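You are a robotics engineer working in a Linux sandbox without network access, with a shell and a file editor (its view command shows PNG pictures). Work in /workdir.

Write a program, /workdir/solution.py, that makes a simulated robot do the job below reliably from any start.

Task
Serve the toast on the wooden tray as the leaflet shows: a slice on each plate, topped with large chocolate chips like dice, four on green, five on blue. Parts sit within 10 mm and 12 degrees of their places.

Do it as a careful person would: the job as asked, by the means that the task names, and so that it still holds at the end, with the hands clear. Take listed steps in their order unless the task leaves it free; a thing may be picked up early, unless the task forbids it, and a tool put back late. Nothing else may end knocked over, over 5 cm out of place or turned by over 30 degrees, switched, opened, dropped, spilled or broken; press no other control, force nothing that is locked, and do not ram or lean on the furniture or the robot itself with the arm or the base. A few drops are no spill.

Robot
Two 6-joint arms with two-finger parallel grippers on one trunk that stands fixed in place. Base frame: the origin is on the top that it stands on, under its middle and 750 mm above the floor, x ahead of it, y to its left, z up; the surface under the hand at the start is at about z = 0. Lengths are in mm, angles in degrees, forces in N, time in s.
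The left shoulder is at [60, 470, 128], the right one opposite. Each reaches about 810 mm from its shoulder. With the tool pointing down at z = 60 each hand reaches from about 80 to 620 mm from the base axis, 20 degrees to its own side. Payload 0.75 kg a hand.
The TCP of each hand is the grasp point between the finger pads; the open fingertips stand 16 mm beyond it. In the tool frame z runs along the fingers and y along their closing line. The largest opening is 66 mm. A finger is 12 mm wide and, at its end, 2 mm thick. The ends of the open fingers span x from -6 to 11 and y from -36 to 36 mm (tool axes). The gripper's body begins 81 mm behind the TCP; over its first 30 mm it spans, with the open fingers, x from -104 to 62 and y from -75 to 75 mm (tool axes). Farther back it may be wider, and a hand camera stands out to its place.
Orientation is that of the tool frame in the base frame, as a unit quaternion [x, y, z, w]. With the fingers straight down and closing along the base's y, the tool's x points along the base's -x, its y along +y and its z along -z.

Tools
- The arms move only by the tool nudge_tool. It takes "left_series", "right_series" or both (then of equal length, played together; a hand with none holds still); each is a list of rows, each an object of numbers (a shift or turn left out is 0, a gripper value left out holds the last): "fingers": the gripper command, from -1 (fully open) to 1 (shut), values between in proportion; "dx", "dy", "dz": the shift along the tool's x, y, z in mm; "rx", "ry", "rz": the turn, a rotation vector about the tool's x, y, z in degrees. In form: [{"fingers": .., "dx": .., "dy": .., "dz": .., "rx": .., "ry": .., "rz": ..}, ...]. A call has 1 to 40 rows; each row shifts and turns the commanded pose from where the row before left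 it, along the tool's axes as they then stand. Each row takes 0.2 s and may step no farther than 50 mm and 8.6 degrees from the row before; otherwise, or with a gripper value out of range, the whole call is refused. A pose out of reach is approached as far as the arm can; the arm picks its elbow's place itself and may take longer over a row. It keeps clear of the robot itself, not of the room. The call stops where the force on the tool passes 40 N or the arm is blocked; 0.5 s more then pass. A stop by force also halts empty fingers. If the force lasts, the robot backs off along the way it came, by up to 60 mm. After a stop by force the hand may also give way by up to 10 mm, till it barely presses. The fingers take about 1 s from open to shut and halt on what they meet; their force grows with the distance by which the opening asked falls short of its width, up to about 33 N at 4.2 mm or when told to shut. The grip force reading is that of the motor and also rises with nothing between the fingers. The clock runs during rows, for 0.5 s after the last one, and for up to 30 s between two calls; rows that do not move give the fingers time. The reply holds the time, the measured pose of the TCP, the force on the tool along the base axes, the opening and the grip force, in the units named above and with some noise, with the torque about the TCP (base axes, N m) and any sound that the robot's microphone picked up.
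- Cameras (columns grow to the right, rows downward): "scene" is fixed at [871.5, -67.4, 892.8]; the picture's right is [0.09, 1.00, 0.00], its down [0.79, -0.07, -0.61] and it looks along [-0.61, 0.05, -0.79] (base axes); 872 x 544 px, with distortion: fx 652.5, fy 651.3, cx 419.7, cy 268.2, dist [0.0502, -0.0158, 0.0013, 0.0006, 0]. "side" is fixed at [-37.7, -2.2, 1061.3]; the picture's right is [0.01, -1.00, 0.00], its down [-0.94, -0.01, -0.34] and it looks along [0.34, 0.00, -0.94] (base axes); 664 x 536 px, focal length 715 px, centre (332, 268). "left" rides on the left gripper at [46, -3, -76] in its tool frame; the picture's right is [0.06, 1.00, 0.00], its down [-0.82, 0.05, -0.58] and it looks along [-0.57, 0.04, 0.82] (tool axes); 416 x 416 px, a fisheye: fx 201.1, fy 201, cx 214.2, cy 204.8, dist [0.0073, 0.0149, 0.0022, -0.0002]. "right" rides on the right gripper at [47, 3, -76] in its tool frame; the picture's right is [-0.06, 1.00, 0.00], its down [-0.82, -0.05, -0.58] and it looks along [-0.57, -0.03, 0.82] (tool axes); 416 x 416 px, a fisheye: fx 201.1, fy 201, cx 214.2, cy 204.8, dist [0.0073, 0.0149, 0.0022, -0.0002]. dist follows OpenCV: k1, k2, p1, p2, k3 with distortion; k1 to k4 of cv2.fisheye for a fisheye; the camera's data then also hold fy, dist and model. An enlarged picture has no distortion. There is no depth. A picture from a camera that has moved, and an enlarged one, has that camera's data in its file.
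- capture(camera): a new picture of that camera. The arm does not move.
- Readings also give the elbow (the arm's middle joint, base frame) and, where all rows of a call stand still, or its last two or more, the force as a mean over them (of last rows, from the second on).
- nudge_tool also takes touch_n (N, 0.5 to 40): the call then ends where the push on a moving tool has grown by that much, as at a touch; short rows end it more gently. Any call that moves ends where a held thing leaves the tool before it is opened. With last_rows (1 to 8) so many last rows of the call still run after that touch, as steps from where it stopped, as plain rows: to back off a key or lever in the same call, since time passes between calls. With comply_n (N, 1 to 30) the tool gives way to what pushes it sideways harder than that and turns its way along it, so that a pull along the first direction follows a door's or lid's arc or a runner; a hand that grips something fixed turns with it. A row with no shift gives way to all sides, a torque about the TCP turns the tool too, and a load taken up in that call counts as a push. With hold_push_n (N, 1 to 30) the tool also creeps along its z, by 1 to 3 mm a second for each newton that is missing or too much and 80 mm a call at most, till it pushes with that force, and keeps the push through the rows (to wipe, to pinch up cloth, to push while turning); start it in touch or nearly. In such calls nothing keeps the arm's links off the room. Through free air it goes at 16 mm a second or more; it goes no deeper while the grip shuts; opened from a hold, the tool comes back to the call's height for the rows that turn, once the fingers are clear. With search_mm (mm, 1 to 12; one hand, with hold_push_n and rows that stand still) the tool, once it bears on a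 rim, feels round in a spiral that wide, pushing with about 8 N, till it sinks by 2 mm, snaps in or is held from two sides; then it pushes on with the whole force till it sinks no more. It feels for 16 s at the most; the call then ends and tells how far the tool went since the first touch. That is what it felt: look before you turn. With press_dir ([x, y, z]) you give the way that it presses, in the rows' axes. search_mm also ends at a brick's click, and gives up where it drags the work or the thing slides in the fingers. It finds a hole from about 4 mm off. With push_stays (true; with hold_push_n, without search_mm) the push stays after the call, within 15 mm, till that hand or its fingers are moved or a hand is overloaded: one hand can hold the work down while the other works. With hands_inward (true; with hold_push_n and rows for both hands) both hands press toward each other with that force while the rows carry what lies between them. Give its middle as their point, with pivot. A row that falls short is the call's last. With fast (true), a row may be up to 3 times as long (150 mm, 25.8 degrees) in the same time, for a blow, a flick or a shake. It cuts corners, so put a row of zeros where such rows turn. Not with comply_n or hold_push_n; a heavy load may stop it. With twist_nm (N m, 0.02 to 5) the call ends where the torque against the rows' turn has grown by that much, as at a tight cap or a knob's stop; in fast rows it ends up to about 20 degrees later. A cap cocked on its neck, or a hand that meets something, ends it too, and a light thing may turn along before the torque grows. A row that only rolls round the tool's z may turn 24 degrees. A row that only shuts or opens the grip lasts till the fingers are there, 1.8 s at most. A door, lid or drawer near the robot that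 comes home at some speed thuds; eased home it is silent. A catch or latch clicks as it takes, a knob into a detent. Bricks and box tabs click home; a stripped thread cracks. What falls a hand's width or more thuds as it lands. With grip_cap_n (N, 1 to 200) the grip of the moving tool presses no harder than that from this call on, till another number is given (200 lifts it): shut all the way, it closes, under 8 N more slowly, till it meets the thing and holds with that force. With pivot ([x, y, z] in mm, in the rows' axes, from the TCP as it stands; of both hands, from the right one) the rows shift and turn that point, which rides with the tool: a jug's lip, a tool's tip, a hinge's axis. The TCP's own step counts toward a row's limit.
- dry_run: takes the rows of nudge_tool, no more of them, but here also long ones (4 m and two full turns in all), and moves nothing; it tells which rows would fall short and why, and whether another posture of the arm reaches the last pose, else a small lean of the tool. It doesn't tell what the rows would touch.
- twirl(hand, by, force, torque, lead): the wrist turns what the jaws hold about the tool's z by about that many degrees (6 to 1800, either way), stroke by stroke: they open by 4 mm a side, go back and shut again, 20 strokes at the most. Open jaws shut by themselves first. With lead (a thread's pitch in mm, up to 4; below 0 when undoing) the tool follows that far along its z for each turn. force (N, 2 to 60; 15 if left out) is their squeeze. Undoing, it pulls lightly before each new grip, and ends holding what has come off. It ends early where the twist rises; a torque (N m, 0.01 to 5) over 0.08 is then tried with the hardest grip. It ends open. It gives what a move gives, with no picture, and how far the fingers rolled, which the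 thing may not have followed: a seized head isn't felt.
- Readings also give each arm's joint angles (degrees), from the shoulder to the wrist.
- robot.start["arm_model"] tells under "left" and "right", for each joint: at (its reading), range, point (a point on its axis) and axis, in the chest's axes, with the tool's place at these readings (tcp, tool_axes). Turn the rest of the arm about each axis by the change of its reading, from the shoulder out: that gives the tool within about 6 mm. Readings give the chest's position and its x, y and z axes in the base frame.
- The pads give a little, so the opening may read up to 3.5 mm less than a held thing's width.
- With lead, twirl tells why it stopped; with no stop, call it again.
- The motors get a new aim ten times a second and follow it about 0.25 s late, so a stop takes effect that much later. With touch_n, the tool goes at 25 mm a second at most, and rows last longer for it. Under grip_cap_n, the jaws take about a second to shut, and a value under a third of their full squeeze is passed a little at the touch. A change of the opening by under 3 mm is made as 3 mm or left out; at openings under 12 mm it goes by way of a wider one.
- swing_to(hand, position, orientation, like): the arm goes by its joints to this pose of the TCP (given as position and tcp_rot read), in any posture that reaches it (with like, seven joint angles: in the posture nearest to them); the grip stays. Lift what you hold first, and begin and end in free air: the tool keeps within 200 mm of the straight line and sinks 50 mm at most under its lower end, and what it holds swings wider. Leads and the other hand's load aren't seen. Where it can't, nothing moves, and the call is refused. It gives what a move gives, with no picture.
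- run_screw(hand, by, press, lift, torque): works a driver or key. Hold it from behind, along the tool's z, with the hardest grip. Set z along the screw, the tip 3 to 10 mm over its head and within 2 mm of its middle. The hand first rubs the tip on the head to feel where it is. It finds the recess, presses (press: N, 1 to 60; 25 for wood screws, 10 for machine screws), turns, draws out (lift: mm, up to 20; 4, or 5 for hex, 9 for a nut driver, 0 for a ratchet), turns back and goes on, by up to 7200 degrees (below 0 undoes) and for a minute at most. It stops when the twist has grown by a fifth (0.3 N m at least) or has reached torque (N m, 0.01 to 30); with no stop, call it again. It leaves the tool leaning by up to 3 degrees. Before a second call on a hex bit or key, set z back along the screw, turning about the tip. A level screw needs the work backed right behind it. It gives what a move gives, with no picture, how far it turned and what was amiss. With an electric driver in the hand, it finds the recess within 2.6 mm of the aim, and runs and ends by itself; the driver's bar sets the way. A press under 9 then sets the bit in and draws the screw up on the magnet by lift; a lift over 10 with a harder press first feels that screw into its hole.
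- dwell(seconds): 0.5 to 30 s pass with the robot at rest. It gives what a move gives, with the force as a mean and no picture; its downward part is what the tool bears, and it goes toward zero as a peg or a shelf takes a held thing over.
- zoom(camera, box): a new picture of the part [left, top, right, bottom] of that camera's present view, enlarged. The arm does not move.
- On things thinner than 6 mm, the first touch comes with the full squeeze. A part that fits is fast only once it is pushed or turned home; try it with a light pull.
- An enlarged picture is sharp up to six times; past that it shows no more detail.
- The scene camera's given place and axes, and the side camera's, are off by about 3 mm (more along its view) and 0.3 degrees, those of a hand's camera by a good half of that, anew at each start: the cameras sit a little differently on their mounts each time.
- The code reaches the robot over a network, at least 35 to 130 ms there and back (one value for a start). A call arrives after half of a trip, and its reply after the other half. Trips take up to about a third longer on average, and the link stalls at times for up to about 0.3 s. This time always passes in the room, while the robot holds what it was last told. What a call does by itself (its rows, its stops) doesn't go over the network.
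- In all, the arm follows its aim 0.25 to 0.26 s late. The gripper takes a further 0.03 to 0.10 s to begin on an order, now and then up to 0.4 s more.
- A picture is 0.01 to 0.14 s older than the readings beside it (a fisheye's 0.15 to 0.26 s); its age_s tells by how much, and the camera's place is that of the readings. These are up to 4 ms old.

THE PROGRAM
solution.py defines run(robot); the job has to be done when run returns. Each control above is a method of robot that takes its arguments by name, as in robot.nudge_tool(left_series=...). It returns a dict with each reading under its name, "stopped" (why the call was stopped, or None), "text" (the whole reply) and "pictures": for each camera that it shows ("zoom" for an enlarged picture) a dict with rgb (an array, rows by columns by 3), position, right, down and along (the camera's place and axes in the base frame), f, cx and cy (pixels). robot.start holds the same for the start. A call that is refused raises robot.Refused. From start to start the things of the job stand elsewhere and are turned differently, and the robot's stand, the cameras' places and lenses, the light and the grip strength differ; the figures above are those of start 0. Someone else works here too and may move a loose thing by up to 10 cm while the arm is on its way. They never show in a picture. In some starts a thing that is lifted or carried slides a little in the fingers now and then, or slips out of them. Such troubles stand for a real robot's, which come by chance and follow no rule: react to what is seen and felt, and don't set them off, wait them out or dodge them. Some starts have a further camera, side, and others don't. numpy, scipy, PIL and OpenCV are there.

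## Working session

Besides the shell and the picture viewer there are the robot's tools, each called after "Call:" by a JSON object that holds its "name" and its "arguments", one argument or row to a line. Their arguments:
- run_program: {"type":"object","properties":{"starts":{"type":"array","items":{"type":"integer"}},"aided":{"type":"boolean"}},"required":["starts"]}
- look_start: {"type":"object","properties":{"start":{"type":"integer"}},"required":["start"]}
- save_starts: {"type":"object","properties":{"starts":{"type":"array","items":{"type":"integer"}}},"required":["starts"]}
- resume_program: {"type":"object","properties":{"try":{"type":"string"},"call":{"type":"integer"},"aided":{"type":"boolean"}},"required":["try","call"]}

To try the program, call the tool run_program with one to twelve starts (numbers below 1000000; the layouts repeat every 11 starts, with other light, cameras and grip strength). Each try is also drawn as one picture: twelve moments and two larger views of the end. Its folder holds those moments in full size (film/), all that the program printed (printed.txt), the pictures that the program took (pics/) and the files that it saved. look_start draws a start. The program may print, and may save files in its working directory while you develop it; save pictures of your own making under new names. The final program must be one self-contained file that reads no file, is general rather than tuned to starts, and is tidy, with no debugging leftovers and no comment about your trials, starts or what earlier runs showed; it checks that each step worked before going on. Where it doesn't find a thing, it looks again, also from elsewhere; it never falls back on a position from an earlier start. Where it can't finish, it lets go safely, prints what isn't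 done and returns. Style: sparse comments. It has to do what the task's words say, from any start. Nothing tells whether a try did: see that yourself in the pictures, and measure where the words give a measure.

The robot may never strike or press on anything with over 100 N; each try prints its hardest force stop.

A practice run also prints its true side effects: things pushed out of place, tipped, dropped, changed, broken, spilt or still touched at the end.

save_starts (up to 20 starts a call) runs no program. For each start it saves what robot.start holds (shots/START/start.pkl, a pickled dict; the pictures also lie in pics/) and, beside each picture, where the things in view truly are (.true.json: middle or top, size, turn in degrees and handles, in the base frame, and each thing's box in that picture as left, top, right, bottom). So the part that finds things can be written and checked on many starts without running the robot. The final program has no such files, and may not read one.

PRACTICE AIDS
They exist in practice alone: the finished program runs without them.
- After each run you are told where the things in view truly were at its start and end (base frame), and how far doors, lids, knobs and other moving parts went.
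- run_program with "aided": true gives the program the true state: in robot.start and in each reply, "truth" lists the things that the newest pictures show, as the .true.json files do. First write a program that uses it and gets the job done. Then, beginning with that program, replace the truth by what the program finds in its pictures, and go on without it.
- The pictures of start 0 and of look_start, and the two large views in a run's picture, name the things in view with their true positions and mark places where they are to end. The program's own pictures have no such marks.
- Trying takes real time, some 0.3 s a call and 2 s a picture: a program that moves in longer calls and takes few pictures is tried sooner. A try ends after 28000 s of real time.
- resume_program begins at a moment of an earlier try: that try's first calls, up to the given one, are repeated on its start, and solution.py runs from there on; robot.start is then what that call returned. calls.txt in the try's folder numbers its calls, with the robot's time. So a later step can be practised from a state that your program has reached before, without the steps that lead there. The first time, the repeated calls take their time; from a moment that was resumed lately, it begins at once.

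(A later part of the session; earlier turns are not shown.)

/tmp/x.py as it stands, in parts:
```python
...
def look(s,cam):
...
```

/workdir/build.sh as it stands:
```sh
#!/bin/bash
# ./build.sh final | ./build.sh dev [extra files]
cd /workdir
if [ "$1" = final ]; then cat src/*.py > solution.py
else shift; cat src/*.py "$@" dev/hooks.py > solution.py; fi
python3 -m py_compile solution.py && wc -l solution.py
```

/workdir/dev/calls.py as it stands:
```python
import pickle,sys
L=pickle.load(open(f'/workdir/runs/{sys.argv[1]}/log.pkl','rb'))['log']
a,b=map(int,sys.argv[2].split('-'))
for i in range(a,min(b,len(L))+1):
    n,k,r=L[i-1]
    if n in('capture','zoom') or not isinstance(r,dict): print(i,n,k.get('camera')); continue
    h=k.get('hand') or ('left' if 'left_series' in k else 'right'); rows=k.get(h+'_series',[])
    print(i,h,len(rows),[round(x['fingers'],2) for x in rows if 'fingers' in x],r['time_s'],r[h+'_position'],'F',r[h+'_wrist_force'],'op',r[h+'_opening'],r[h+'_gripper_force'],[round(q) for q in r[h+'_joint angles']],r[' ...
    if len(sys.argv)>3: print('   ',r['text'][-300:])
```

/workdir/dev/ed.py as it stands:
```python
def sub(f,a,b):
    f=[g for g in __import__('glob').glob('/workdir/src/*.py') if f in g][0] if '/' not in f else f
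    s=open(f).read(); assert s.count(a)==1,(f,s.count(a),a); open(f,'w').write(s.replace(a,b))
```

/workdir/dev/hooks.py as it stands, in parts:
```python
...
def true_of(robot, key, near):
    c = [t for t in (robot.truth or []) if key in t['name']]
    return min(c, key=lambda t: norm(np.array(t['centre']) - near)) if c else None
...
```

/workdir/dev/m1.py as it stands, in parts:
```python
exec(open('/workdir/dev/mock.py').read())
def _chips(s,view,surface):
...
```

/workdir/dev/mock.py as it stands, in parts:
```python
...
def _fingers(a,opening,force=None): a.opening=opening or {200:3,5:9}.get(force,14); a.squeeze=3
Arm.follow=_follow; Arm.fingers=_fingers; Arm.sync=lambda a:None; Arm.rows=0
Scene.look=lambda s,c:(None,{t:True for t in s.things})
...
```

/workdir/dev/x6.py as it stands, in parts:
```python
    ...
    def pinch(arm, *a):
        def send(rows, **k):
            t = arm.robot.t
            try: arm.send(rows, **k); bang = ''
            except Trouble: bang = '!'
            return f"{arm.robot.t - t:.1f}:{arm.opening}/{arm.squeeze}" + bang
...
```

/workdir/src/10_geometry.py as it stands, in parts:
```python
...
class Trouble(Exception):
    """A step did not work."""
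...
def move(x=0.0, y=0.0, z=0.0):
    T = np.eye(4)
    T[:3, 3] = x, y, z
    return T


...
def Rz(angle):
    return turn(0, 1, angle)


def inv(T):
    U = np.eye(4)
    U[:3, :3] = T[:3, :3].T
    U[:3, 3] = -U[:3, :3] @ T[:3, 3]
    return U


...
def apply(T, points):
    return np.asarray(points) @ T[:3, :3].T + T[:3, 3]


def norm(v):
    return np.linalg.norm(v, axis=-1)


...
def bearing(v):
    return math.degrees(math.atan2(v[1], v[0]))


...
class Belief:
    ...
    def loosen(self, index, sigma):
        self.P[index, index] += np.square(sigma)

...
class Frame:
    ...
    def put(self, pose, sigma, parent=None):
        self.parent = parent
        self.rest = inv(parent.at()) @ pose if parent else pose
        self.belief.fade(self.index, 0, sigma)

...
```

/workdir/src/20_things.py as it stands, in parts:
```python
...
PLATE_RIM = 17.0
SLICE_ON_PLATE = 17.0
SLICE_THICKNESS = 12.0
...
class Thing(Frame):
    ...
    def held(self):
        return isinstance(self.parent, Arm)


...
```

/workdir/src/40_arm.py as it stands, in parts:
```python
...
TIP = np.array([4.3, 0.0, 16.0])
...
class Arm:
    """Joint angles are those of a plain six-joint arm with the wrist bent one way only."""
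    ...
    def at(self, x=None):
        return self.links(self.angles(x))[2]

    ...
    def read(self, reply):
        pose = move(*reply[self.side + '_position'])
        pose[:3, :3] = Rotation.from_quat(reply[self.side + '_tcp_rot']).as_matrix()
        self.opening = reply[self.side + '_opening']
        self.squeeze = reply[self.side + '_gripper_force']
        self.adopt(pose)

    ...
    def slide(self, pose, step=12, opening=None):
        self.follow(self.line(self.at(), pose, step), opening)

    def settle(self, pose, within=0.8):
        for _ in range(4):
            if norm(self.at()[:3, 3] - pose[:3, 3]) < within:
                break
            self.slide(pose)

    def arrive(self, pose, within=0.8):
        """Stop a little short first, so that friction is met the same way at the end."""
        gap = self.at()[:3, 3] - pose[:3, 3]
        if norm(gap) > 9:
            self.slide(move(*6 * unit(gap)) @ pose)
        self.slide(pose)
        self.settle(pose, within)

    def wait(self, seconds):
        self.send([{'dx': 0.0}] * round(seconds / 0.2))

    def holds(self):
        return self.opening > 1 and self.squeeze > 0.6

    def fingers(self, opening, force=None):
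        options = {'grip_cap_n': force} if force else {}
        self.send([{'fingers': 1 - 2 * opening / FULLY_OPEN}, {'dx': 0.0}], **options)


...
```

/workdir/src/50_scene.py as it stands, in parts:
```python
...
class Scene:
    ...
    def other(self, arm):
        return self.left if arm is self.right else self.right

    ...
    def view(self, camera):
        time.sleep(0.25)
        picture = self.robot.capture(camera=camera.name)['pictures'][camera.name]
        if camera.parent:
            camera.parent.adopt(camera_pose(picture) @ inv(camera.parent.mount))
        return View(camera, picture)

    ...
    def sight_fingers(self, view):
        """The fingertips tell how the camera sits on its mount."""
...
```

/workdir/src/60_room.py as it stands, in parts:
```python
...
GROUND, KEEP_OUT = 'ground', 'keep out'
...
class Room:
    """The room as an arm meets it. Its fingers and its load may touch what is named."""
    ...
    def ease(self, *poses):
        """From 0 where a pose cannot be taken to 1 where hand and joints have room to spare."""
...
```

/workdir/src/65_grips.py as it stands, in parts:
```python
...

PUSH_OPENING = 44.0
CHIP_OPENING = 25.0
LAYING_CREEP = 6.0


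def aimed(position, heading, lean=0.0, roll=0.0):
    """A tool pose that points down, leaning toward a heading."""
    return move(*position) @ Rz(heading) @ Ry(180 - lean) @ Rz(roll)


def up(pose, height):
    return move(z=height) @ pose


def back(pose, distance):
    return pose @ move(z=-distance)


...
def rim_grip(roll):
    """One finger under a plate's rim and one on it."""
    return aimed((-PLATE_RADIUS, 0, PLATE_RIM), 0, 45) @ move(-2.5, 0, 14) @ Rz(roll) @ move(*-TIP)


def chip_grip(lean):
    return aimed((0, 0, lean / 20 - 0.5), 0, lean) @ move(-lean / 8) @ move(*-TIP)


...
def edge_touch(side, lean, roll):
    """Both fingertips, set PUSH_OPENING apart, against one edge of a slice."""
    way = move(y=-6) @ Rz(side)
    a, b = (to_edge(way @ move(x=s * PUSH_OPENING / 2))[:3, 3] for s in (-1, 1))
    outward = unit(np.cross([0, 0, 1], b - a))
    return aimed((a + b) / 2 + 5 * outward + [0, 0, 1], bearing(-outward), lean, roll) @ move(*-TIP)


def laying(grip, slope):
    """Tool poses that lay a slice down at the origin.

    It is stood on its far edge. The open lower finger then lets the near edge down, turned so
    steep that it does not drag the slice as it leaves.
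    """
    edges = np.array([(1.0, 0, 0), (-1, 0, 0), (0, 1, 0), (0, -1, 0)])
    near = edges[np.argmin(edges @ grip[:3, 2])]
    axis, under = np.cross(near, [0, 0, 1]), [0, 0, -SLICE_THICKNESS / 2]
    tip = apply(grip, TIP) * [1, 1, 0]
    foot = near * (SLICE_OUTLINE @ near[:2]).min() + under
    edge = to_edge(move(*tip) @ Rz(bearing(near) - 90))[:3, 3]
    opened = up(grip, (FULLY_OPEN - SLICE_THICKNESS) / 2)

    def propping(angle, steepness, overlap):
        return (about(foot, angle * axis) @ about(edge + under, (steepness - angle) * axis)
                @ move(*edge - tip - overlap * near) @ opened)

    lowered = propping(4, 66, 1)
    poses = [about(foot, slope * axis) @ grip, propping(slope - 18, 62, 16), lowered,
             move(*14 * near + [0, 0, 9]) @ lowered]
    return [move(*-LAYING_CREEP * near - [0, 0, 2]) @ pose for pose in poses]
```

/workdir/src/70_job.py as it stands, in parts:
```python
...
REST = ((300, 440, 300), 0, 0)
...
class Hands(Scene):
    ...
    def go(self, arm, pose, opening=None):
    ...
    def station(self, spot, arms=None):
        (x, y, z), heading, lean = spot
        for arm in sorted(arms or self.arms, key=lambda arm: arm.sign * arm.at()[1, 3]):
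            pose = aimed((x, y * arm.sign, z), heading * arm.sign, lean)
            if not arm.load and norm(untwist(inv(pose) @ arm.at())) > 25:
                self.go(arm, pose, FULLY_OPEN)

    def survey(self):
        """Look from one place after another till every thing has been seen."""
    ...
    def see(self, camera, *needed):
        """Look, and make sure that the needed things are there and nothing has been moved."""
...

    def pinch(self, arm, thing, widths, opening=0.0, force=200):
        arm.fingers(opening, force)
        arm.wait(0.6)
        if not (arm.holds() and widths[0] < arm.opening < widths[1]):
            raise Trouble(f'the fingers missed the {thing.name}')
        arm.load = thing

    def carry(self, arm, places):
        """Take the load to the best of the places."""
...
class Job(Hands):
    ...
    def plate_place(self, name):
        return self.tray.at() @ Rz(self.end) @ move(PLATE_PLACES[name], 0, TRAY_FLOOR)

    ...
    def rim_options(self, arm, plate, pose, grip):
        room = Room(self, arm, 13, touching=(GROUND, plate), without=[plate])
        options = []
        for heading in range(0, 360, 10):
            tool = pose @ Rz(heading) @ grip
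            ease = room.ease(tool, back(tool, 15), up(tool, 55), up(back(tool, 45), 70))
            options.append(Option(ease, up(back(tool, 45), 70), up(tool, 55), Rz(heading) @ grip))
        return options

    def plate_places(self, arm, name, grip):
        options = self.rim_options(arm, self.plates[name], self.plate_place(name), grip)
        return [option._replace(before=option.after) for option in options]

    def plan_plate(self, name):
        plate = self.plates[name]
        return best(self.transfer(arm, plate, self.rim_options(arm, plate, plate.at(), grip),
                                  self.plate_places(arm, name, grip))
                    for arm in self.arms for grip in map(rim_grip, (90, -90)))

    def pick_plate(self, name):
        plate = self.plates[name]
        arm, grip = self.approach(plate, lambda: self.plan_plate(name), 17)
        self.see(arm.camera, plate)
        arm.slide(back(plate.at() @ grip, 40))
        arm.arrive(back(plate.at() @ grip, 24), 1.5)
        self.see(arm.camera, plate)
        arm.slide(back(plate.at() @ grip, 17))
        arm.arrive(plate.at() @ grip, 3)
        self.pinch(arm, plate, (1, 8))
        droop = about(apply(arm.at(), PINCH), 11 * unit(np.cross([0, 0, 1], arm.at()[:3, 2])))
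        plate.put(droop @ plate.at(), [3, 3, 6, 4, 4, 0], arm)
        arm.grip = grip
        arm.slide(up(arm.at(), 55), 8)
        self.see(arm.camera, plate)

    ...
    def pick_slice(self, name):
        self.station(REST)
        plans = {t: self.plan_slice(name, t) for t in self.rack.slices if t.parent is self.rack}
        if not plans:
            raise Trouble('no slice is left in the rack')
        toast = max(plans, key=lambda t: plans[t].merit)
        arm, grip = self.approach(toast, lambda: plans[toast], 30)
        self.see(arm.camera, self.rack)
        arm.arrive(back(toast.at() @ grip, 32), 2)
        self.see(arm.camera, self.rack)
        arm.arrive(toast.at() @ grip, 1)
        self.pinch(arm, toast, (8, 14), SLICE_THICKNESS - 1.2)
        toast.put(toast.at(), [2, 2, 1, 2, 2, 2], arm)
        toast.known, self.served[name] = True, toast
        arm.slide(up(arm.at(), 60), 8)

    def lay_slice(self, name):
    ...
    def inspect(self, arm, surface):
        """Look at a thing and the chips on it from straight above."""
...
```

```bash
cd /workdir
cat > /tmp/e2.py <<'EOF'
exec(open('/workdir/dev/ed.py').read())
sub('40_',"""    def wait(self, seconds):
        self.send([{'dx': 0.0}] * round(seconds / 0.2))

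    def holds(self):
        return self.opening > 1 and self.squeeze > 0.6
""",'''    def hold(self):
        """The force on what is between the fingers, once it has come to rest."""
        forces = []
        while len(forces) < 3 or np.ptp(forces[-3:]) > 2 and len(forces) < 10:
            self.send([{'dx': 0.0}])
            forces.append(self.squeeze if self.opening > 1 else 0)
        return np.mean(forces[-3:])
''')
sub('70_',"""    def pinch(self, arm, thing, widths, opening=0.0, force=200):
        arm.fingers(opening, force)
        arm.wait(0.6)
        if not (arm.holds() and widths[0] < arm.opening < widths[1]):
            raise Trouble(f'the fingers missed the {thing.name}')
        arm.load = thing
""",'''    def pinch(self, arm, thing, widths, openings=(0,), force=200):
        """Shut to one opening after another till the thing is held."""
        wide = arm.opening
        for opening in openings:
            arm.fingers(opening, force)
            if arm.hold() > 1.1 and widths[0] < arm.opening < widths[1]:
                arm.load = thing
                return
            arm.fingers(wide)
        raise Trouble(f'the fingers missed the {thing.name}')
''')
sub('70_',"""        arm.wait(0.6)
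        if arm.load and not arm.holds():""","""        if arm.hold() < 0.5 and arm.load:""")
sub('70_',"(8, 14), SLICE_THICKNESS - 1.2)","(8, 14), SOFT_OPENINGS)")
sub('65_',"LAYING_CREEP = 6.0\n","LAYING_CREEP = 6.0\nSOFT_OPENINGS = [SLICE_THICKNESS - 0.6 - 0.3 * step for step in range(9)]\n")
sub('/workdir/dev/mock.py',"Arm.follow=_follow;","Arm.hold=lambda a:3; Arm.follow=_follow;")
EOF
python3 /tmp/e2.py; cat > dev/x7.py <<'EOF'


def run(robot):
    job = Job(robot)
    for arm in job.arms:
        job.sight_fingers(job.view(arm.camera))
    job.survey()
    blue, green = sorted(job.plates.values(), key=lambda plate: np.median(plate.hues))
    job.plates = {'green': green, 'blue': blue}
    job.station(REST)
    job.end = max((0, 180), key=job.end_merit)
    self = job
    for name in ['green'] * 3 + ['blue'] * 2:
        plate = self.plates[name]
        self.pick_plate(name)
        arm = plate.parent
        grip = self.carry(arm, self.plate_places(arm, name, arm.grip))
        for camera in self.fixed:
            self.see(camera)
        self.belief.loosen(plate.index, [4, 4, 4, 3, 3, 0])
        self.see(arm.camera, plate)
        tool = self.plate_place(name) @ grip
        H = Rz(-bearing(tool[:, 2])); P = self.plate_place(name)[:3, 3]
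        def say(k, new=True):
            if new: self.view(arm.camera)
            t = true_of(robot, name, P); tr = true_of(robot, 'tray', P)
            print(' ', k, 'tip', apply(H, apply(arm.at(), TIP) - apply(tool, TIP)), 'pl', apply(H, t['centre'] - P)[:2], 't', t['tilt'], 'y', t['yaw'], 'tr', tr and tr['centre'][:2], 'F', apply(H, robot.last[arm.side + '_wrist_force']).round(), arm.opening)
        print(name, arm.side, round(grip[2, 1], 1))
        say('air', False)
        arm.settle(up(tool, 45), 1.5)
        arm.arrive(up(tool, 2), 2)
        say('dwn')
        arm.fingers(13)
        say('opn')
        arm.load = None
        plate.put(self.plate_place(name), [6, 6, 0.5, 0.3, 0.3, 0], self.tray)
        arm.slide(back(arm.at(), 40), 8)
        arm.slide(up(arm.at(), 60))
        self.look(arm.camera)
        say('end', False)
EOF
./build.sh dev dev/x7.py
```

```text
1693 solution.py
```

Call:
{"name": "run_program", "arguments": {
  "starts": [2,3],
  "aided": true
}}

```text
start 2: the program ran to its end; ended at 283 s after 166 calls; force stops 0; side effects: none; picture: runs/023_start2/film.png
truly, at the start (base frame, mm): wooden tray middle [287.0, 28.0, 9.0], turned 177.0 degrees; green plate middle [172.0, 271.0, 10.0], turned -28.0 degrees; toast slice middle [374.0, 240.0, 67.0], turned -90.0 degrees; large chocolate chip middle [486.0, -421.0, 10.0], turned -115.0 degrees; large chocolate chip middle [526.0, -413.0, 10.0], turned -68.0 degrees; large chocolate chip middle [544.0, -376.0, 10.0], turned -21.0 degrees; large chocolate chip middle [527.0, -339.0, 10.0], turned 26.0 degrees; blue plate middle [150.0, -197.0, 10.0], turned 11.0 degrees; toast slice middle [426.0, 239.0, 67.0], turned -90.0 degrees; large chocolate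 chip middle [487.0, -329.0, 10.0], turned 73.0 degrees; large chocolate chip middle [455.0, -354.0, 10.0], turned 120.0 degrees; large chocolate chip middle [454.0, -395.0, 10.0], turned 167.0 degrees; large chocolate chip middle [504.0, -390.0, 10.0], turned -146.0 degrees; large chocolate chip middle [489.0, -360.0, 10.0], turned -99.0 degrees; wooden toast stand middle [400.0, 239.0, 28.0], turned -90.0 degrees; wide yellow dish middle [497.0, -375.0, 16.0], turned -115.0 degrees
truly, at the end (base frame, mm): wooden tray middle [287.0, 28.0, 9.0], turned 177.0 degrees; green plate middle [368.0, 25.0, 15.0], turned -77.0 degrees; toast slice middle [374.0, 240.0, 67.0], turned -90.0 degrees; large chocolate chip middle [486.0, -421.0, 10.0], turned -115.0 degrees; large chocolate chip middle [526.0, -413.0, 10.0], turned -68.0 degrees; large chocolate chip middle [544.0, -376.0, 10.0], turned -21.0 degrees; large chocolate chip middle [527.0, -339.0, 10.0], turned 26.0 degrees; blue plate middle [203.0, 34.0, 15.0], turned -10.0 degrees; toast slice middle [426.0, 239.0, 67.0], turned -90.0 degrees; large chocolate chip middle [487.0, -329.0, 10.0], turned 73.0 degrees; large chocolate chip middle [455.0, -354.0, 10.0], turned 120.0 degrees; large chocolate chip middle [454.0, -395.0, 10.0], turned 167.0 degrees; large chocolate chip middle [504.0, -390.0, 10.0], turned -146.0 degrees; large chocolate chip middle [489.0, -360.0, 10.0], turned -99.0 degrees; wooden toast stand middle [400.0, 239.0, 28.0], turned -90.0 degrees; leaflet middle [634.0, -11.0, 133.0], turned -90.0 degrees
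green left 0.7
  air tip [-4.2  0.5 48.7] pl [-9.5  1.3] t 23 y -74.0 tr [287.0, 28.0] F [ 0. -1.  1.] 3.2
  dwn tip [ 0.3 -1.1  2.4] pl [ 0.4 -1.5] t 0 y -72.0 tr [287.0, 28.0] F [0. 2. 6.] 5.6
  opn tip [-1.4  0.3 -0.3] pl [ 0.6 -2.5] t 2 y -74.0 tr [287.0, 28.0] F [-0.  1.  4.] 13.6
  end tip [-31.8   2.9  81.5] pl [-3.8 -5.6] t 0 y -79.0 tr [287.0, 28.0] F [ 0. -0. -2.] 13.6
green left 0.7
  air tip [-1.7 -1.1 55.8] pl [-6.5  1.6] t 20 y -79.0 tr [287.0, 28.0] F [-0.  0.  0.] 3.0
  dwn tip [ 1.  -0.2  2.9] pl [1.5 2.5] t 0 y -78.0 tr [287.0, 28.0] F [1. 1. 8.] 4.6
  opn tip [0.6 0.  2.8] pl [1.5 2.5] t 0 y -78.0 tr [287.0, 28.0] F [-0. -0. -0.] 12.6
  end tip [-29.6  -0.8  87.4] pl [0.6 2.2] t 0 y -78.0 tr [287.0, 28.0] F [ 0. -0. -3.] 12.6
green left 0.7
  air tip [-1.2 -1.1 56.5] pl [-6.4  1.4] t 21 y -78.0 tr [287.0, 28.0] F [-0. -1.  1.] 2.8
  dwn tip [ 1.1 -0.9  3.5] pl [0.9 1. ] t 1 y -77.0 tr [287.0, 28.0] F [ 0. -1.  5.] 4.8
  opn tip [-0.6  0.  -0. ] pl [0.9 1. ] t 0 y -77.0 tr [287.0, 28.0] F [ 0. -1.  1.] 12.6
  end tip [-31.5  -0.5  84.9] pl [-0.3  1.7] t 0 y -77.0 tr [287.0, 28.0] F [ 0. -1. -2.] 12.6
blue right 0.7
  air tip [-6.  -3.7 49.7] pl [-8.2 -1.9] t 18 y -9.0 tr [287.0, 28.0] F [ 1. -1.  1.] 3.0
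  dwn tip [ 0.2 -1.3  3.6] pl [2.1 0.3] t 1 y -10.0 tr [287.0, 28.0] F [-2.  4.  5.] 4.2
  opn tip [-0.1 -0.9  3.4] pl [2.1 0.3] t 0 y -10.0 tr [287.0, 28.0] F [ 0.  0. -0.] 13.2
  end tip [-31.   -0.2  86.1] pl [2.1 0.3] t 0 y -10.0 tr [287.0, 28.0] F [ 1. -0. -1.] 13.2
blue right 0.7
  air tip [-1.5 -1.9 58.2] pl [-2.7  1.4] t 18 y -8.0 tr [287.0, 28.0] F [ 1. -1.  0.] 2.8
  dwn tip [ 0.3 -1.4  3. ] pl [3.9 0.3] t 0 y -10.0 tr [287.0, 28.0] F [-1. -1.  5.] 4.4
  opn tip [ 0.3 -1.3  2.6] pl [3.9 0.3] t 0 y -10.0 tr [287.0, 28.0] F [ 1.  0. -0.] 13.4
  end tip [-29.1   3.6  84.9] pl [3.9 0.3] t 0 y -10.0 tr [287.0, 28.0] F [ 1. -1. -3.] 13.4
calls 166 pics 55 time 282.7

start 3: the program ran to its end; ended at 82 s after 34 calls; force stops 0; side effects: none; picture: runs/023_start3/film.png
truly, at the start (base frame, mm): wooden tray middle [260.0, -45.0, 9.0], turned 4.0 degrees; green plate middle [208.0, 301.0, 10.0], turned -27.0 degrees; toast slice middle [404.0, 253.0, 67.0], turned -122.0 degrees; large chocolate chip middle [477.0, -318.0, 10.0], turned -102.0 degrees; large chocolate chip middle [514.0, -301.0, 10.0], turned -55.0 degrees; large chocolate chip middle [524.0, -262.0, 10.0], turned -8.0 degrees; large chocolate chip middle [499.0, -229.0, 10.0], turned 39.0 degrees; blue plate middle [278.0, -294.0, 10.0], turned -94.0 degrees; toast slice middle [448.0, 225.0, 67.0], turned -122.0 degrees; large chocolate chip middle [459.0, -228.0, 10.0], turned 86.0 degrees; large chocolate chip middle [433.0, -260.0, 10.0], turned 133.0 degrees; large chocolate chip middle [441.0, -300.0, 10.0], turned 180.0 degrees; large chocolate chip middle [489.0, -284.0, 10.0], turned -133.0 degrees; large chocolate chip middle [467.0, -258.0, 10.0],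 turned -86.0 degrees; wide yellow dish middle [478.0, -271.0, 16.0], turned -102.0 degrees; wooden toast stand middle [426.0, 239.0, 28.0], turned -122.0 degrees
truly, at the end (base frame, mm): wooden tray middle [260.0, -45.0, 9.0], turned 4.0 degrees; green plate middle [292.0, 331.0, 13.0], turned 3.0 degrees; toast slice middle [404.0, 253.0, 67.0], turned -122.0 degrees; large chocolate chip middle [477.0, -318.0, 10.0], turned -102.0 degrees; large chocolate chip middle [514.0, -301.0, 10.0], turned -55.0 degrees; large chocolate chip middle [524.0, -262.0, 10.0], turned -8.0 degrees; large chocolate chip middle [499.0, -229.0, 10.0], turned 39.0 degrees; blue plate middle [278.0, -294.0, 10.0], turned -94.0 degrees; toast slice middle [448.0, 225.0, 67.0], turned -122.0 degrees; large chocolate chip middle [459.0, -228.0, 10.0], turned 86.0 degrees; large chocolate chip middle [433.0, -260.0, 10.0], turned 133.0 degrees; large chocolate chip middle [441.0, -300.0, 10.0], turned 180.0 degrees; large chocolate chip middle [489.0, -284.0, 10.0], turned -133.0 degrees; large chocolate chip middle [467.0, -258.0, 10.0], turned -86.0 degrees; wooden toast stand middle [426.0, 239.0, 28.0], turned -122.0 degrees; wide yellow dish middle [478.0, -271.0, 16.0], turned -102.0 degrees
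STOPPED 34 stopped in row 16 (left hand): the held thing left the tool; the commanded pose is now the measured one
CRASH Trouble('the left arm was stopped: stopped in row 16 (left hand): the held thing left the tool; the commanded pose is now the measured one') ['run:1627', 'carry:1244', 'go:1161', 'follow:745', 'send:728']
calls 34 pics 13 time 81.9
```

```bash
cd /workdir && cat > dev/moves.py <<'EOF'
"""python3 dev/moves.py RUN [from-to calls] [key] : true changes of things between pictures"""
import pickle,sys,numpy as np
L=pickle.load(open(f'/workdir/runs/{sys.argv[1]}/log.pkl','rb'))['log']
a,b=map(int,sys.argv[2].split('-')) if len(sys.argv)>2 else (0,9999)
keys=sys.argv[3:] or ['plate','tray','dish','stand']
last={};p=0
for i,(n,k,r) in enumerate(L,1):
    if n!='capture': continue
    p+=1; out=[]
    for t in r['truth']:
        if not any(q in t['name'] for q in keys): continue
        old=last.setdefault(t['name'],[])
        many='slice' in t['name'] or 'chip' in t['name']
        if not old or min(np.linalg.norm(np.subtract(t['centre'],o)) for o in (old if many else old[-1:]))>1.5:
            old.append(t['centre']); out.append(f"{t['name'].split()[-2 if 'plate' in t['name'] else -1]} {[int(v) for v in t['centre']]} y{t['yaw']:.0f} t{t['tilt']}")
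    if out and a<=i<=b: print(i,f'p{p}',k['camera'],*out)
EOF
python3 dev/moves.py 019_start2 99-180 plate tray slice; python3 dev/calls.py 019_start2 145-154; python3 dev/moves.py 019_start8 60-220 plate tray slice;  python3 dev/calls.py 019_start8 194-205
```

```text
100 p31 left green [370, 23, 15] y-93 t0
114 p34 right blue [150, -199, 46] y14 t15
116 p35 scene blue [209, 27, 49] y-9 t16
128 p38 right blue [203, 32, 15] y-10 t0
143 p41 left slice [387, 31, 85] y-1 t142
155 p44 left green [372, 23, 15] y-93 t0 slice [363, 18, 23] y3 t178
166 p46 left slice [372, 15, 23] y-2 t179
177 p48 right green [376, 34, 15] y-96 t0 slice [375, 26, 23] y-4 t179
145 capture side
146 left 5 [] 284.1 [357.4, -3.1, 74.1] F [-0.1, -0.4, 1.5] op 11.2 1.3 [73, 35, 0, 84, -63, 58, 12] 
147 left 2 [] 285.0 [358.0, -4.7, 70.2] F [-1.0, 2.8, 1.1] op 11.2 1.0 [73, 36, 0, 84, -64, 57, 13] 
148 left 2 [0.33] 286.2 [358.0, -4.9, 69.8] F [-1.2, 2.4, 0.3] op 22.2 0.0 [73, 36, 0, 84, -64, 57, 13] 
149 left 2 [-1.0] 287.8 [358.0, -4.9, 69.8] F [-1.2, 2.7, -0.4] op 65.6 0.1 [73, 36, 0, 84, -64, 57, 13] 
150 left 29 [] 294.2 [367.6, -2.3, 56.1] F [-2.8, 4.4, -0.4] op 65.6 0.1 [66, 38, 0, 72, -29, 60, -17] 
151 left 6 [] 296.0 [359.5, -2.0, 44.2] F [-1.9, 4.6, 0.2] op 65.6 0.0 [65, 38, 0, 71, -25, 61, -20] 
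152 left 5 [] 297.6 [344.6, -1.5, 52.7] F [1.9, -3.9, -2.0] op 65.6 0.0 [67, 37, 0, 72, -25, 62, -19] 
153 left 4 [] 298.9 [344.0, -1.8, 79.8] F [-0.1, -0.8, -3.0] op 65.6 0.0 [67, 35, 0, 70, -24, 66, -20] 
154 left 12 [-1.0] 301.9 [376.1, 15.7, 122.8] F [-0.4, -1.7, -1.5] op 65.6 0.1 [56, 35, 0, 60, -1, 76, -2] 
69 p27 right green [249, 76, 15] y-31 t0
83 p30 right green [249, 74, 45] y-31 t17
85 p31 scene green [248, 77, 49] y-31 t17
96 p34 right green [247, 77, 15] y-36 t0
110 p37 right blue [123, -277, 48] y179 t15
112 p38 scene blue [236, -86, 44] y-130 t17
123 p41 right blue [244, -79, 15] y-131 t0
137 p44 left slice [224, 78, 84] y-90 t37
149 p47 left green [244, 77, 15] y-37 t0 slice [251, 77, 23] y-91 t1
192 p60 left slice [222, -82, 92] y-89 t45
206 p63 left slice [249, -79, 24] y-90 t2 blue [238, -77, 15] y-131 t0
217 p65 right slice [244, -80, 23] y-90 t1 blue [235, -78, 15] y-130 t0
194 capture side
195 left 4 [] 441.8 [252.1, -57.2, 98.4] F [1.3, -0.2, 1.8] op 11.5 2.2 [53, 42, 0, 66, 55, 77, 138] 
196 left 2 [] 442.8 [254.6, -57.0, 92.8] F [-0.5, 1.4, 1.6] op 11.5 1.3 [53, 42, 0, 66, 56, 77, 137] 
197 left 2 [] 443.8 [251.2, -55.6, 91.4] F [-1.0, 0.5, -0.2] op 11.5 1.6 [53, 43, 0, 67, 56, 77, 137] 
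198 left 2 [] 444.8 [252.7, -58.5, 93.0] F [-0.4, 1.0, -1.6] op 11.5 2.4 [53, 43, 0, 66, 56, 77, 137] 
199 left 2 [0.33] 446.0 [252.9, -58.6, 92.9] F [-0.1, -0.1, -0.6] op 22.4 0.1 [53, 43, 0, 66, 56, 77, 137] 
200 left 2 [-1.0] 447.6 [252.9, -58.6, 92.9] F [-0.8, 1.3, -0.7] op 65.8 0.0 [53, 43, 0, 66, 56, 77, 137] 
201 left 20 [] 452.3 [253.6, -57.7, 75.8] F [3.3, -4.3, -1.0] op 65.8 0.0 [57, 37, 0, 74, 45, 63, 134] 
202 left 9 [] 454.7 [271.3, -57.1, 47.0] F [-1.3, 0.9, 1.2] op 65.8 0.0 [56, 39, 0, 75, 44, 58, 130] 
203 left 5 [] 456.3 [284.5, -57.8, 55.7] F [-3.3, 4.2, 0.4] op 65.8 0.0 [55, 40, 0, 70, 42, 62, 132] 
204 left 4 [] 457.7 [284.3, -57.6, 79.7] F [0.4, -0.3, -2.3] op 65.8 0.1 [55, 39, 0, 68, 41, 65, 135] 
205 left 37 [-1.0] 465.8 [241.8, -67.6, 120.1] F [2.8, -6.2, -0.2] op 65.8 0.1 [71, 31, 0, 68, 2, 62, -3] 
```

```bash
cd /workdir
cat > /tmp/e3.py <<'EOF'
exec(open('/workdir/dev/ed.py').read())
sub('20_','SLICE_ON_PLATE = 17.0','SLICE_ON_PLATE = 18.0')
sub('65_',"move(-2.5, 0, 14)","move(-4.5, 0, 14)")
sub('70_',"""        arm.arrive(up(tool, 2), 2)
        arm.fingers(13)""","""        arm.arrive(up(tool, 2), 2)
        arm.fingers(RIM_OPENING)
        arm.settle(up(tool, 2), 2)""")
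sub('70_',"self.plan_plate(name), 17)","self.plan_plate(name), RIM_OPENING)")
sub('70_',"Room(self, arm, 13, touching","Room(self, arm, RIM_OPENING, touching")
sub('65_',"PUSH_OPENING = 44.0\n","RIM_OPENING = 18.0\nPUSH_OPENING = 34.0\n")
sub('65_',"5 * outward + [0, 0, 1]","8 * outward + [0, 0, 1]")
sub('65_',"move(*-LAYING_CREEP * near - [0, 0, 2])","move(*-LAYING_CREEP * near)")
sub('65_',"lean / 20 - 0.5","lean / 24")
EOF
python3 /tmp/e3.py; cat > dev/x8.py <<'EOF'


def run(robot):
    self = job = Job(robot)
    for arm in job.arms:
        job.sight_fingers(job.view(arm.camera))
    job.survey()
    job.station(REST)
    job.slice_place = lambda name: up(job.plate_place(name), 6)
    job.end = max((0, 180), key=job.end_merit)
    job.pick_slice('green'); job.lay_slice('green')
    toast = job.served['green']
    def say(k):
        job.view(job.fixed[0]); t = true_of(robot, 'slice', toast.at()[:3, 3])
        print(k, arm.opening, arm.squeeze, t['centre'], t['tilt'], t['size'], end=' | ')
    for y, x, yaw, force in ((48, 0, 0, 3), (48, 0, 0, 6), (-34, 24, 45, 4), (49, 0, 0, 12)):
        opts = [(Room(self, a, 66, (GROUND, toast)).ease(T, up(T, 60)), a, T) for a in self.arms for h in (90, -90)
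                for T in [aimed(apply(toast.at(), (x, y, 0)) - [0, 0, 4], bearing((toast.at() @ Rz(yaw))[:, 0]) + h) @ move(*-TIP)]]
        e, arm, T = max(opts, key=lambda o: o[0])
        print('\n', y, force, arm.side, round(e, 2), end=' ')
        if not e: continue
        try:
            job.station(REST, [job.other(arm)])
            job.go(arm, up(T, 40), 66)
            g = inv(toast.at()) @ T; job.look(arm.camera); T = toast.at() @ g
            arm.arrive(up(T, 14), 1); arm.arrive(T, 1); say('at')
            arm.fingers(40, force); arm.hold(); say('shut')
            arm.slide(up(T, 40), 6); say('up')
            arm.slide(up(T, 125), 8); say('top')
            arm.slide(up(T, 100), 8); arm.slide(T, 6)
        except Trouble as e: pass
        arm.fingers(66, 200); arm.slide(up(arm.at(), 60))
        toast.put(toast.at(), toast.play * 2, job.tray)
        try: job.inspect(arm, toast)
        except Trouble: job.survey()
EOF
./build.sh dev dev/x8.py
```

```text
1690 solution.py
```

Call:
{"name": "run_program", "arguments": {
  "starts": [1],
  "aided": true
}}

```text
start 1: the program ran to its end; ended at 125 s after 48 calls; force stops 0; side effects: none; picture: runs/024_start1/film.png
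truly, at the start (base frame, mm): wooden tray middle [281.0, 12.0, 9.0], turned 83.0 degrees; green plate middle [158.0, 305.0, 10.0], turned 86.0 degrees; toast slice middle [351.0, 328.0, 67.0], turned -94.0 degrees; large chocolate chip middle [567.0, -281.0, 10.0], turned -52.0 degrees; large chocolate chip middle [578.0, -242.0, 10.0], turned -5.0 degrees; large chocolate chip middle [553.0, -209.0, 10.0], turned 42.0 degrees; large chocolate chip middle [512.0, -208.0, 10.0], turned 89.0 degrees; blue plate middle [148.0, -307.0, 10.0], turned -19.0 degrees; toast slice middle [403.0, 325.0, 67.0], turned -94.0 degrees; large chocolate chip middle [486.0, -239.0, 10.0], turned 136.0 degrees; large chocolate chip middle [494.0, -279.0, 10.0], turned -177.0 degrees; large chocolate chip middle [530.0, -298.0, 10.0], turned -130.0 degrees; large chocolate chip middle [548.0, -251.0, 10.0], turned -83.0 degrees; large chocolate chip middle [514.0, -251.0, 10.0], turned -36.0 degrees; leaflet middle [569.0, 142.0, 133.0], turned -92.0 degrees; wooden toast stand middle [377.0, 327.0, 28.0], turned -94.0 degrees
truly, at the end (base frame, mm): wooden tray middle [281.0, 12.0, 9.0], turned 83.0 degrees; green plate middle [158.0, 305.0, 10.0], turned 86.0 degrees; toast slice middle [351.0, 328.0, 67.0], turned -94.0 degrees; large chocolate chip middle [567.0, -281.0, 10.0], turned -52.0 degrees; large chocolate chip middle [578.0, -242.0, 10.0], turned -5.0 degrees; large chocolate chip middle [553.0, -209.0, 10.0], turned 42.0 degrees; large chocolate chip middle [512.0, -208.0, 10.0], turned 89.0 degrees; blue plate middle [148.0, -307.0, 10.0], turned -19.0 degrees; toast slice middle [277.0, 93.0, 11.0], turned -95.0 degrees; large chocolate chip middle [486.0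, -239.0, 10.0], turned 136.0 degrees; large chocolate chip middle [494.0, -279.0, 10.0], turned -177.0 degrees; large chocolate chip middle [530.0, -298.0, 10.0], turned -130.0 degrees; large chocolate chip middle [548.0, -251.0, 10.0], turned -83.0 degrees; large chocolate chip middle [514.0, -251.0, 10.0], turned -36.0 degrees; leaflet middle [569.0, 142.0, 133.0], turned -92.0 degrees; wooden toast stand middle [377.0, 327.0, 28.0], turned -94.0 degrees
CRASH Trouble('the slice is not where it should be') ['run:1684', 'run:1623', 'lay_slice:1415', 'inspect:1462']
calls 48 pics 16 time 124.5
```

```bash
cd /workdir && python3 - <<'EOF'
import glob,cv2,numpy as np
fs=sorted((f for f in glob.glob('runs/024_start1/pics/*.png')),key=lambda f:int(f.split('/')[-1].split('_')[0]))
im=cv2.imread(fs[-1]); rgb=cv2.GaussianBlur(np.float32(im[...,::-1]),(0,0),.7); L=np.log(rgb+8)
g=L[...,1]-(L[...,0]+L[...,2])/2; w=(L[...,0]-L[...,2])/2
f=lambda a,lo,hi: cv2.applyColorMap(np.uint8(np.clip((a-lo)/(hi-lo),0,1)*255),cv2.COLORMAP_JET)
cv2.imwrite('pics/m.png',np.hstack([im,f(g,-.15,.3),f(w,-.1,.8),f(L[...,0]-L[...,1],-.1,.7)]))
EOF
```

```text
(no output)
```

View /workdir/pics/m.png

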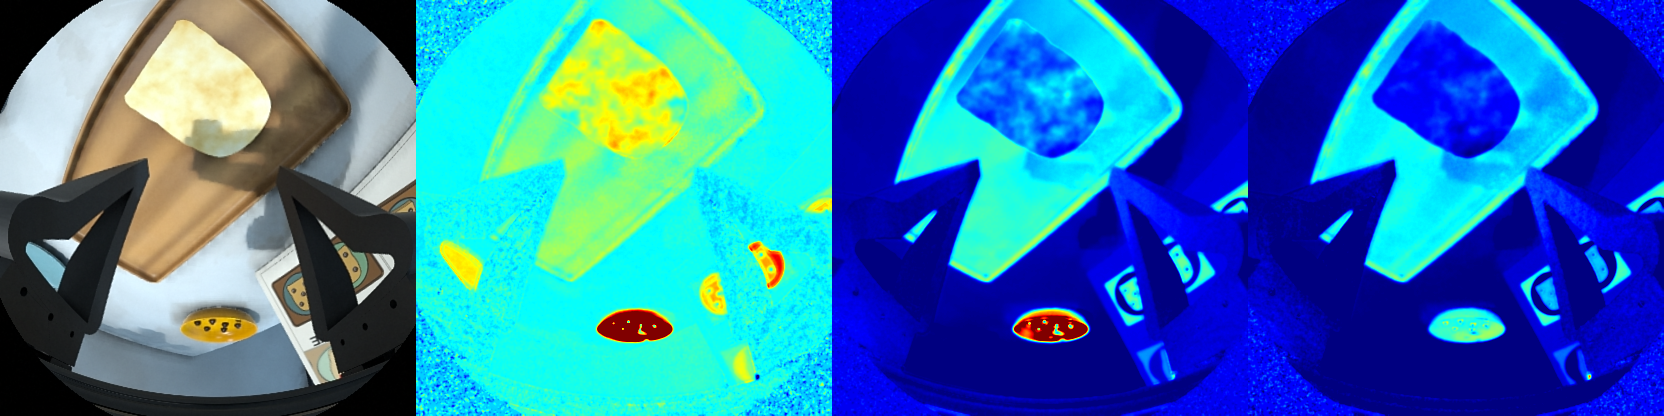

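```bash
cd /workdir && python3 - <<'EOF'
s=open('/workdir/dev/x8.py').read()
s=s.replace("    job.pick_slice('green'); job.lay_slice('green')\n","""    def inspect(arm, toast):
        arm.slide(up(arm.at(), max(0, 80 - arm.at()[2, 3])))
        job.view(arm.camera); t = true_of(robot, 'slice', toast.at()[:3, 3])
        yaw = t['yaw'] + 180 * (t['tilt'] > 90)
        toast.put(move(*t['centre']) @ Rz(yaw) @ move(y=-2.4), np.zeros(6)); print('slice', t['centre'], t['yaw'], t['tilt'], end='')
    job.inspect = inspect
    m = job.measure
    job.measure = lambda v, t, *a: None if isinstance(t, Slice) and not t.held() else m(v, t, *a)
    job.pick_slice('green'); job.lay_slice('green')
""")
open('/workdir/dev/x8.py','w').write(s)
EOF
./build.sh dev dev/x8.py
```

```text
1698 solution.py
```

Call:
{"name": "run_program", "arguments": {
  "starts": [1],
  "aided": true
}}

```text
start 1: the program ran to its end; ended at 213 s after 116 calls; force stops 0; side effects: none; picture: runs/025_start1/film.png
truly, at the start (base frame, mm): wooden tray middle [281.0, 12.0, 9.0], turned 83.0 degrees; green plate middle [158.0, 305.0, 10.0], turned 86.0 degrees; toast slice middle [351.0, 328.0, 67.0], turned -94.0 degrees; large chocolate chip middle [567.0, -281.0, 10.0], turned -52.0 degrees; large chocolate chip middle [578.0, -242.0, 10.0], turned -5.0 degrees; large chocolate chip middle [553.0, -209.0, 10.0], turned 42.0 degrees; large chocolate chip middle [512.0, -208.0, 10.0], turned 89.0 degrees; blue plate middle [148.0, -307.0, 10.0], turned -19.0 degrees; toast slice middle [403.0, 325.0, 67.0], turned -94.0 degrees; large chocolate chip middle [486.0, -239.0, 10.0], turned 136.0 degrees; large chocolate chip middle [494.0, -279.0, 10.0], turned -177.0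 degrees; large chocolate chip middle [530.0, -298.0, 10.0], turned -130.0 degrees; large chocolate chip middle [548.0, -251.0, 10.0], turned -83.0 degrees; large chocolate chip middle [514.0, -251.0, 10.0], turned -36.0 degrees; leaflet middle [569.0, 142.0, 133.0], turned -92.0 degrees; wooden toast stand middle [377.0, 327.0, 28.0], turned -94.0 degrees
truly, at the end (base frame, mm): wooden tray middle [275.0, 20.0, 9.0], turned 85.0 degrees; green plate middle [158.0, 305.0, 10.0], turned 86.0 degrees; toast slice middle [351.0, 328.0, 67.0], turned -94.0 degrees; large chocolate chip middle [567.0, -281.0, 10.0], turned -52.0 degrees; large chocolate chip middle [578.0, -242.0, 10.0], turned -5.0 degrees; large chocolate chip middle [553.0, -209.0, 10.0], turned 42.0 degrees; large chocolate chip middle [512.0, -208.0, 10.0], turned 89.0 degrees; blue plate middle [148.0, -307.0, 10.0], turned -19.0 degrees; toast slice middle [223.0, 74.0, 19.0], turned -35.0 degrees; large chocolate chip middle [486.0, -239.0, 10.0], turned 136.0 degrees; large chocolate chip middle [494.0, -279.0, 10.0], turned -177.0 degrees; large chocolate chip middle [530.0, -298.0, 10.0], turned -130.0 degrees; large chocolate chip middle [548.0, -251.0, 10.0], turned -83.0 degrees; large chocolate chip middle [514.0, -251.0, 10.0], turned -36.0 degrees; wooden toast stand middle [377.0, 327.0, 28.0], turned -94.0 degrees; leaflet middle [569.0, 142.0, 133.0], turned -92.0 degrees
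slice [275.0, 93.0, 11.0] -96.0 0
 48 3 left 0.91 at 65.7 0.0 [274.0, 94.0, 11.0] 0 [86.0, 110.0, 12.0] | shut 39.5 0.1 [266.0, 95.0, 11.0] 0 [86.0, 110.0, 12.0] | up 39.5 0.1 [266.0, 95.0, 11.0] 0 [86.0, 110.0, 12.0] | top 39.5 0.0 [266.0, 95.0, 11.0] 0 [86.0, 110.0, 12.0] | slice [265.0, 95.0, 11.0] -92.0 0
 48 6 left 0.92 at 65.4 0.1 [263.0, 96.0, 11.0] 0 [86.0, 110.0, 12.0] | STOPPED 85 stopped in row 1 (left hand): the held thing left the tool; the commanded pose is now the measured one
slice [255.0, 96.0, 11.0] -90.0 0
 -34 4 left 0.0 
 49 12 left 0.93 at 65.4 0.0 [225.0, 68.0, 19.0] 9 [86.0, 110.0, 12.0] | shut 39.1 0.5 [224.0, 74.0, 19.0] 9 [86.0, 110.0, 12.0] | up 39.1 0.0 [223.0, 74.0, 19.0] 9 [86.0, 110.0, 12.0] | top 39.1 0.0 [223.0, 74.0, 19.0] 9 [86.0, 110.0, 12.0] | slice [223.0, 74.0, 19.0] -35.0 9calls 116 pics 31 time 212.8
```

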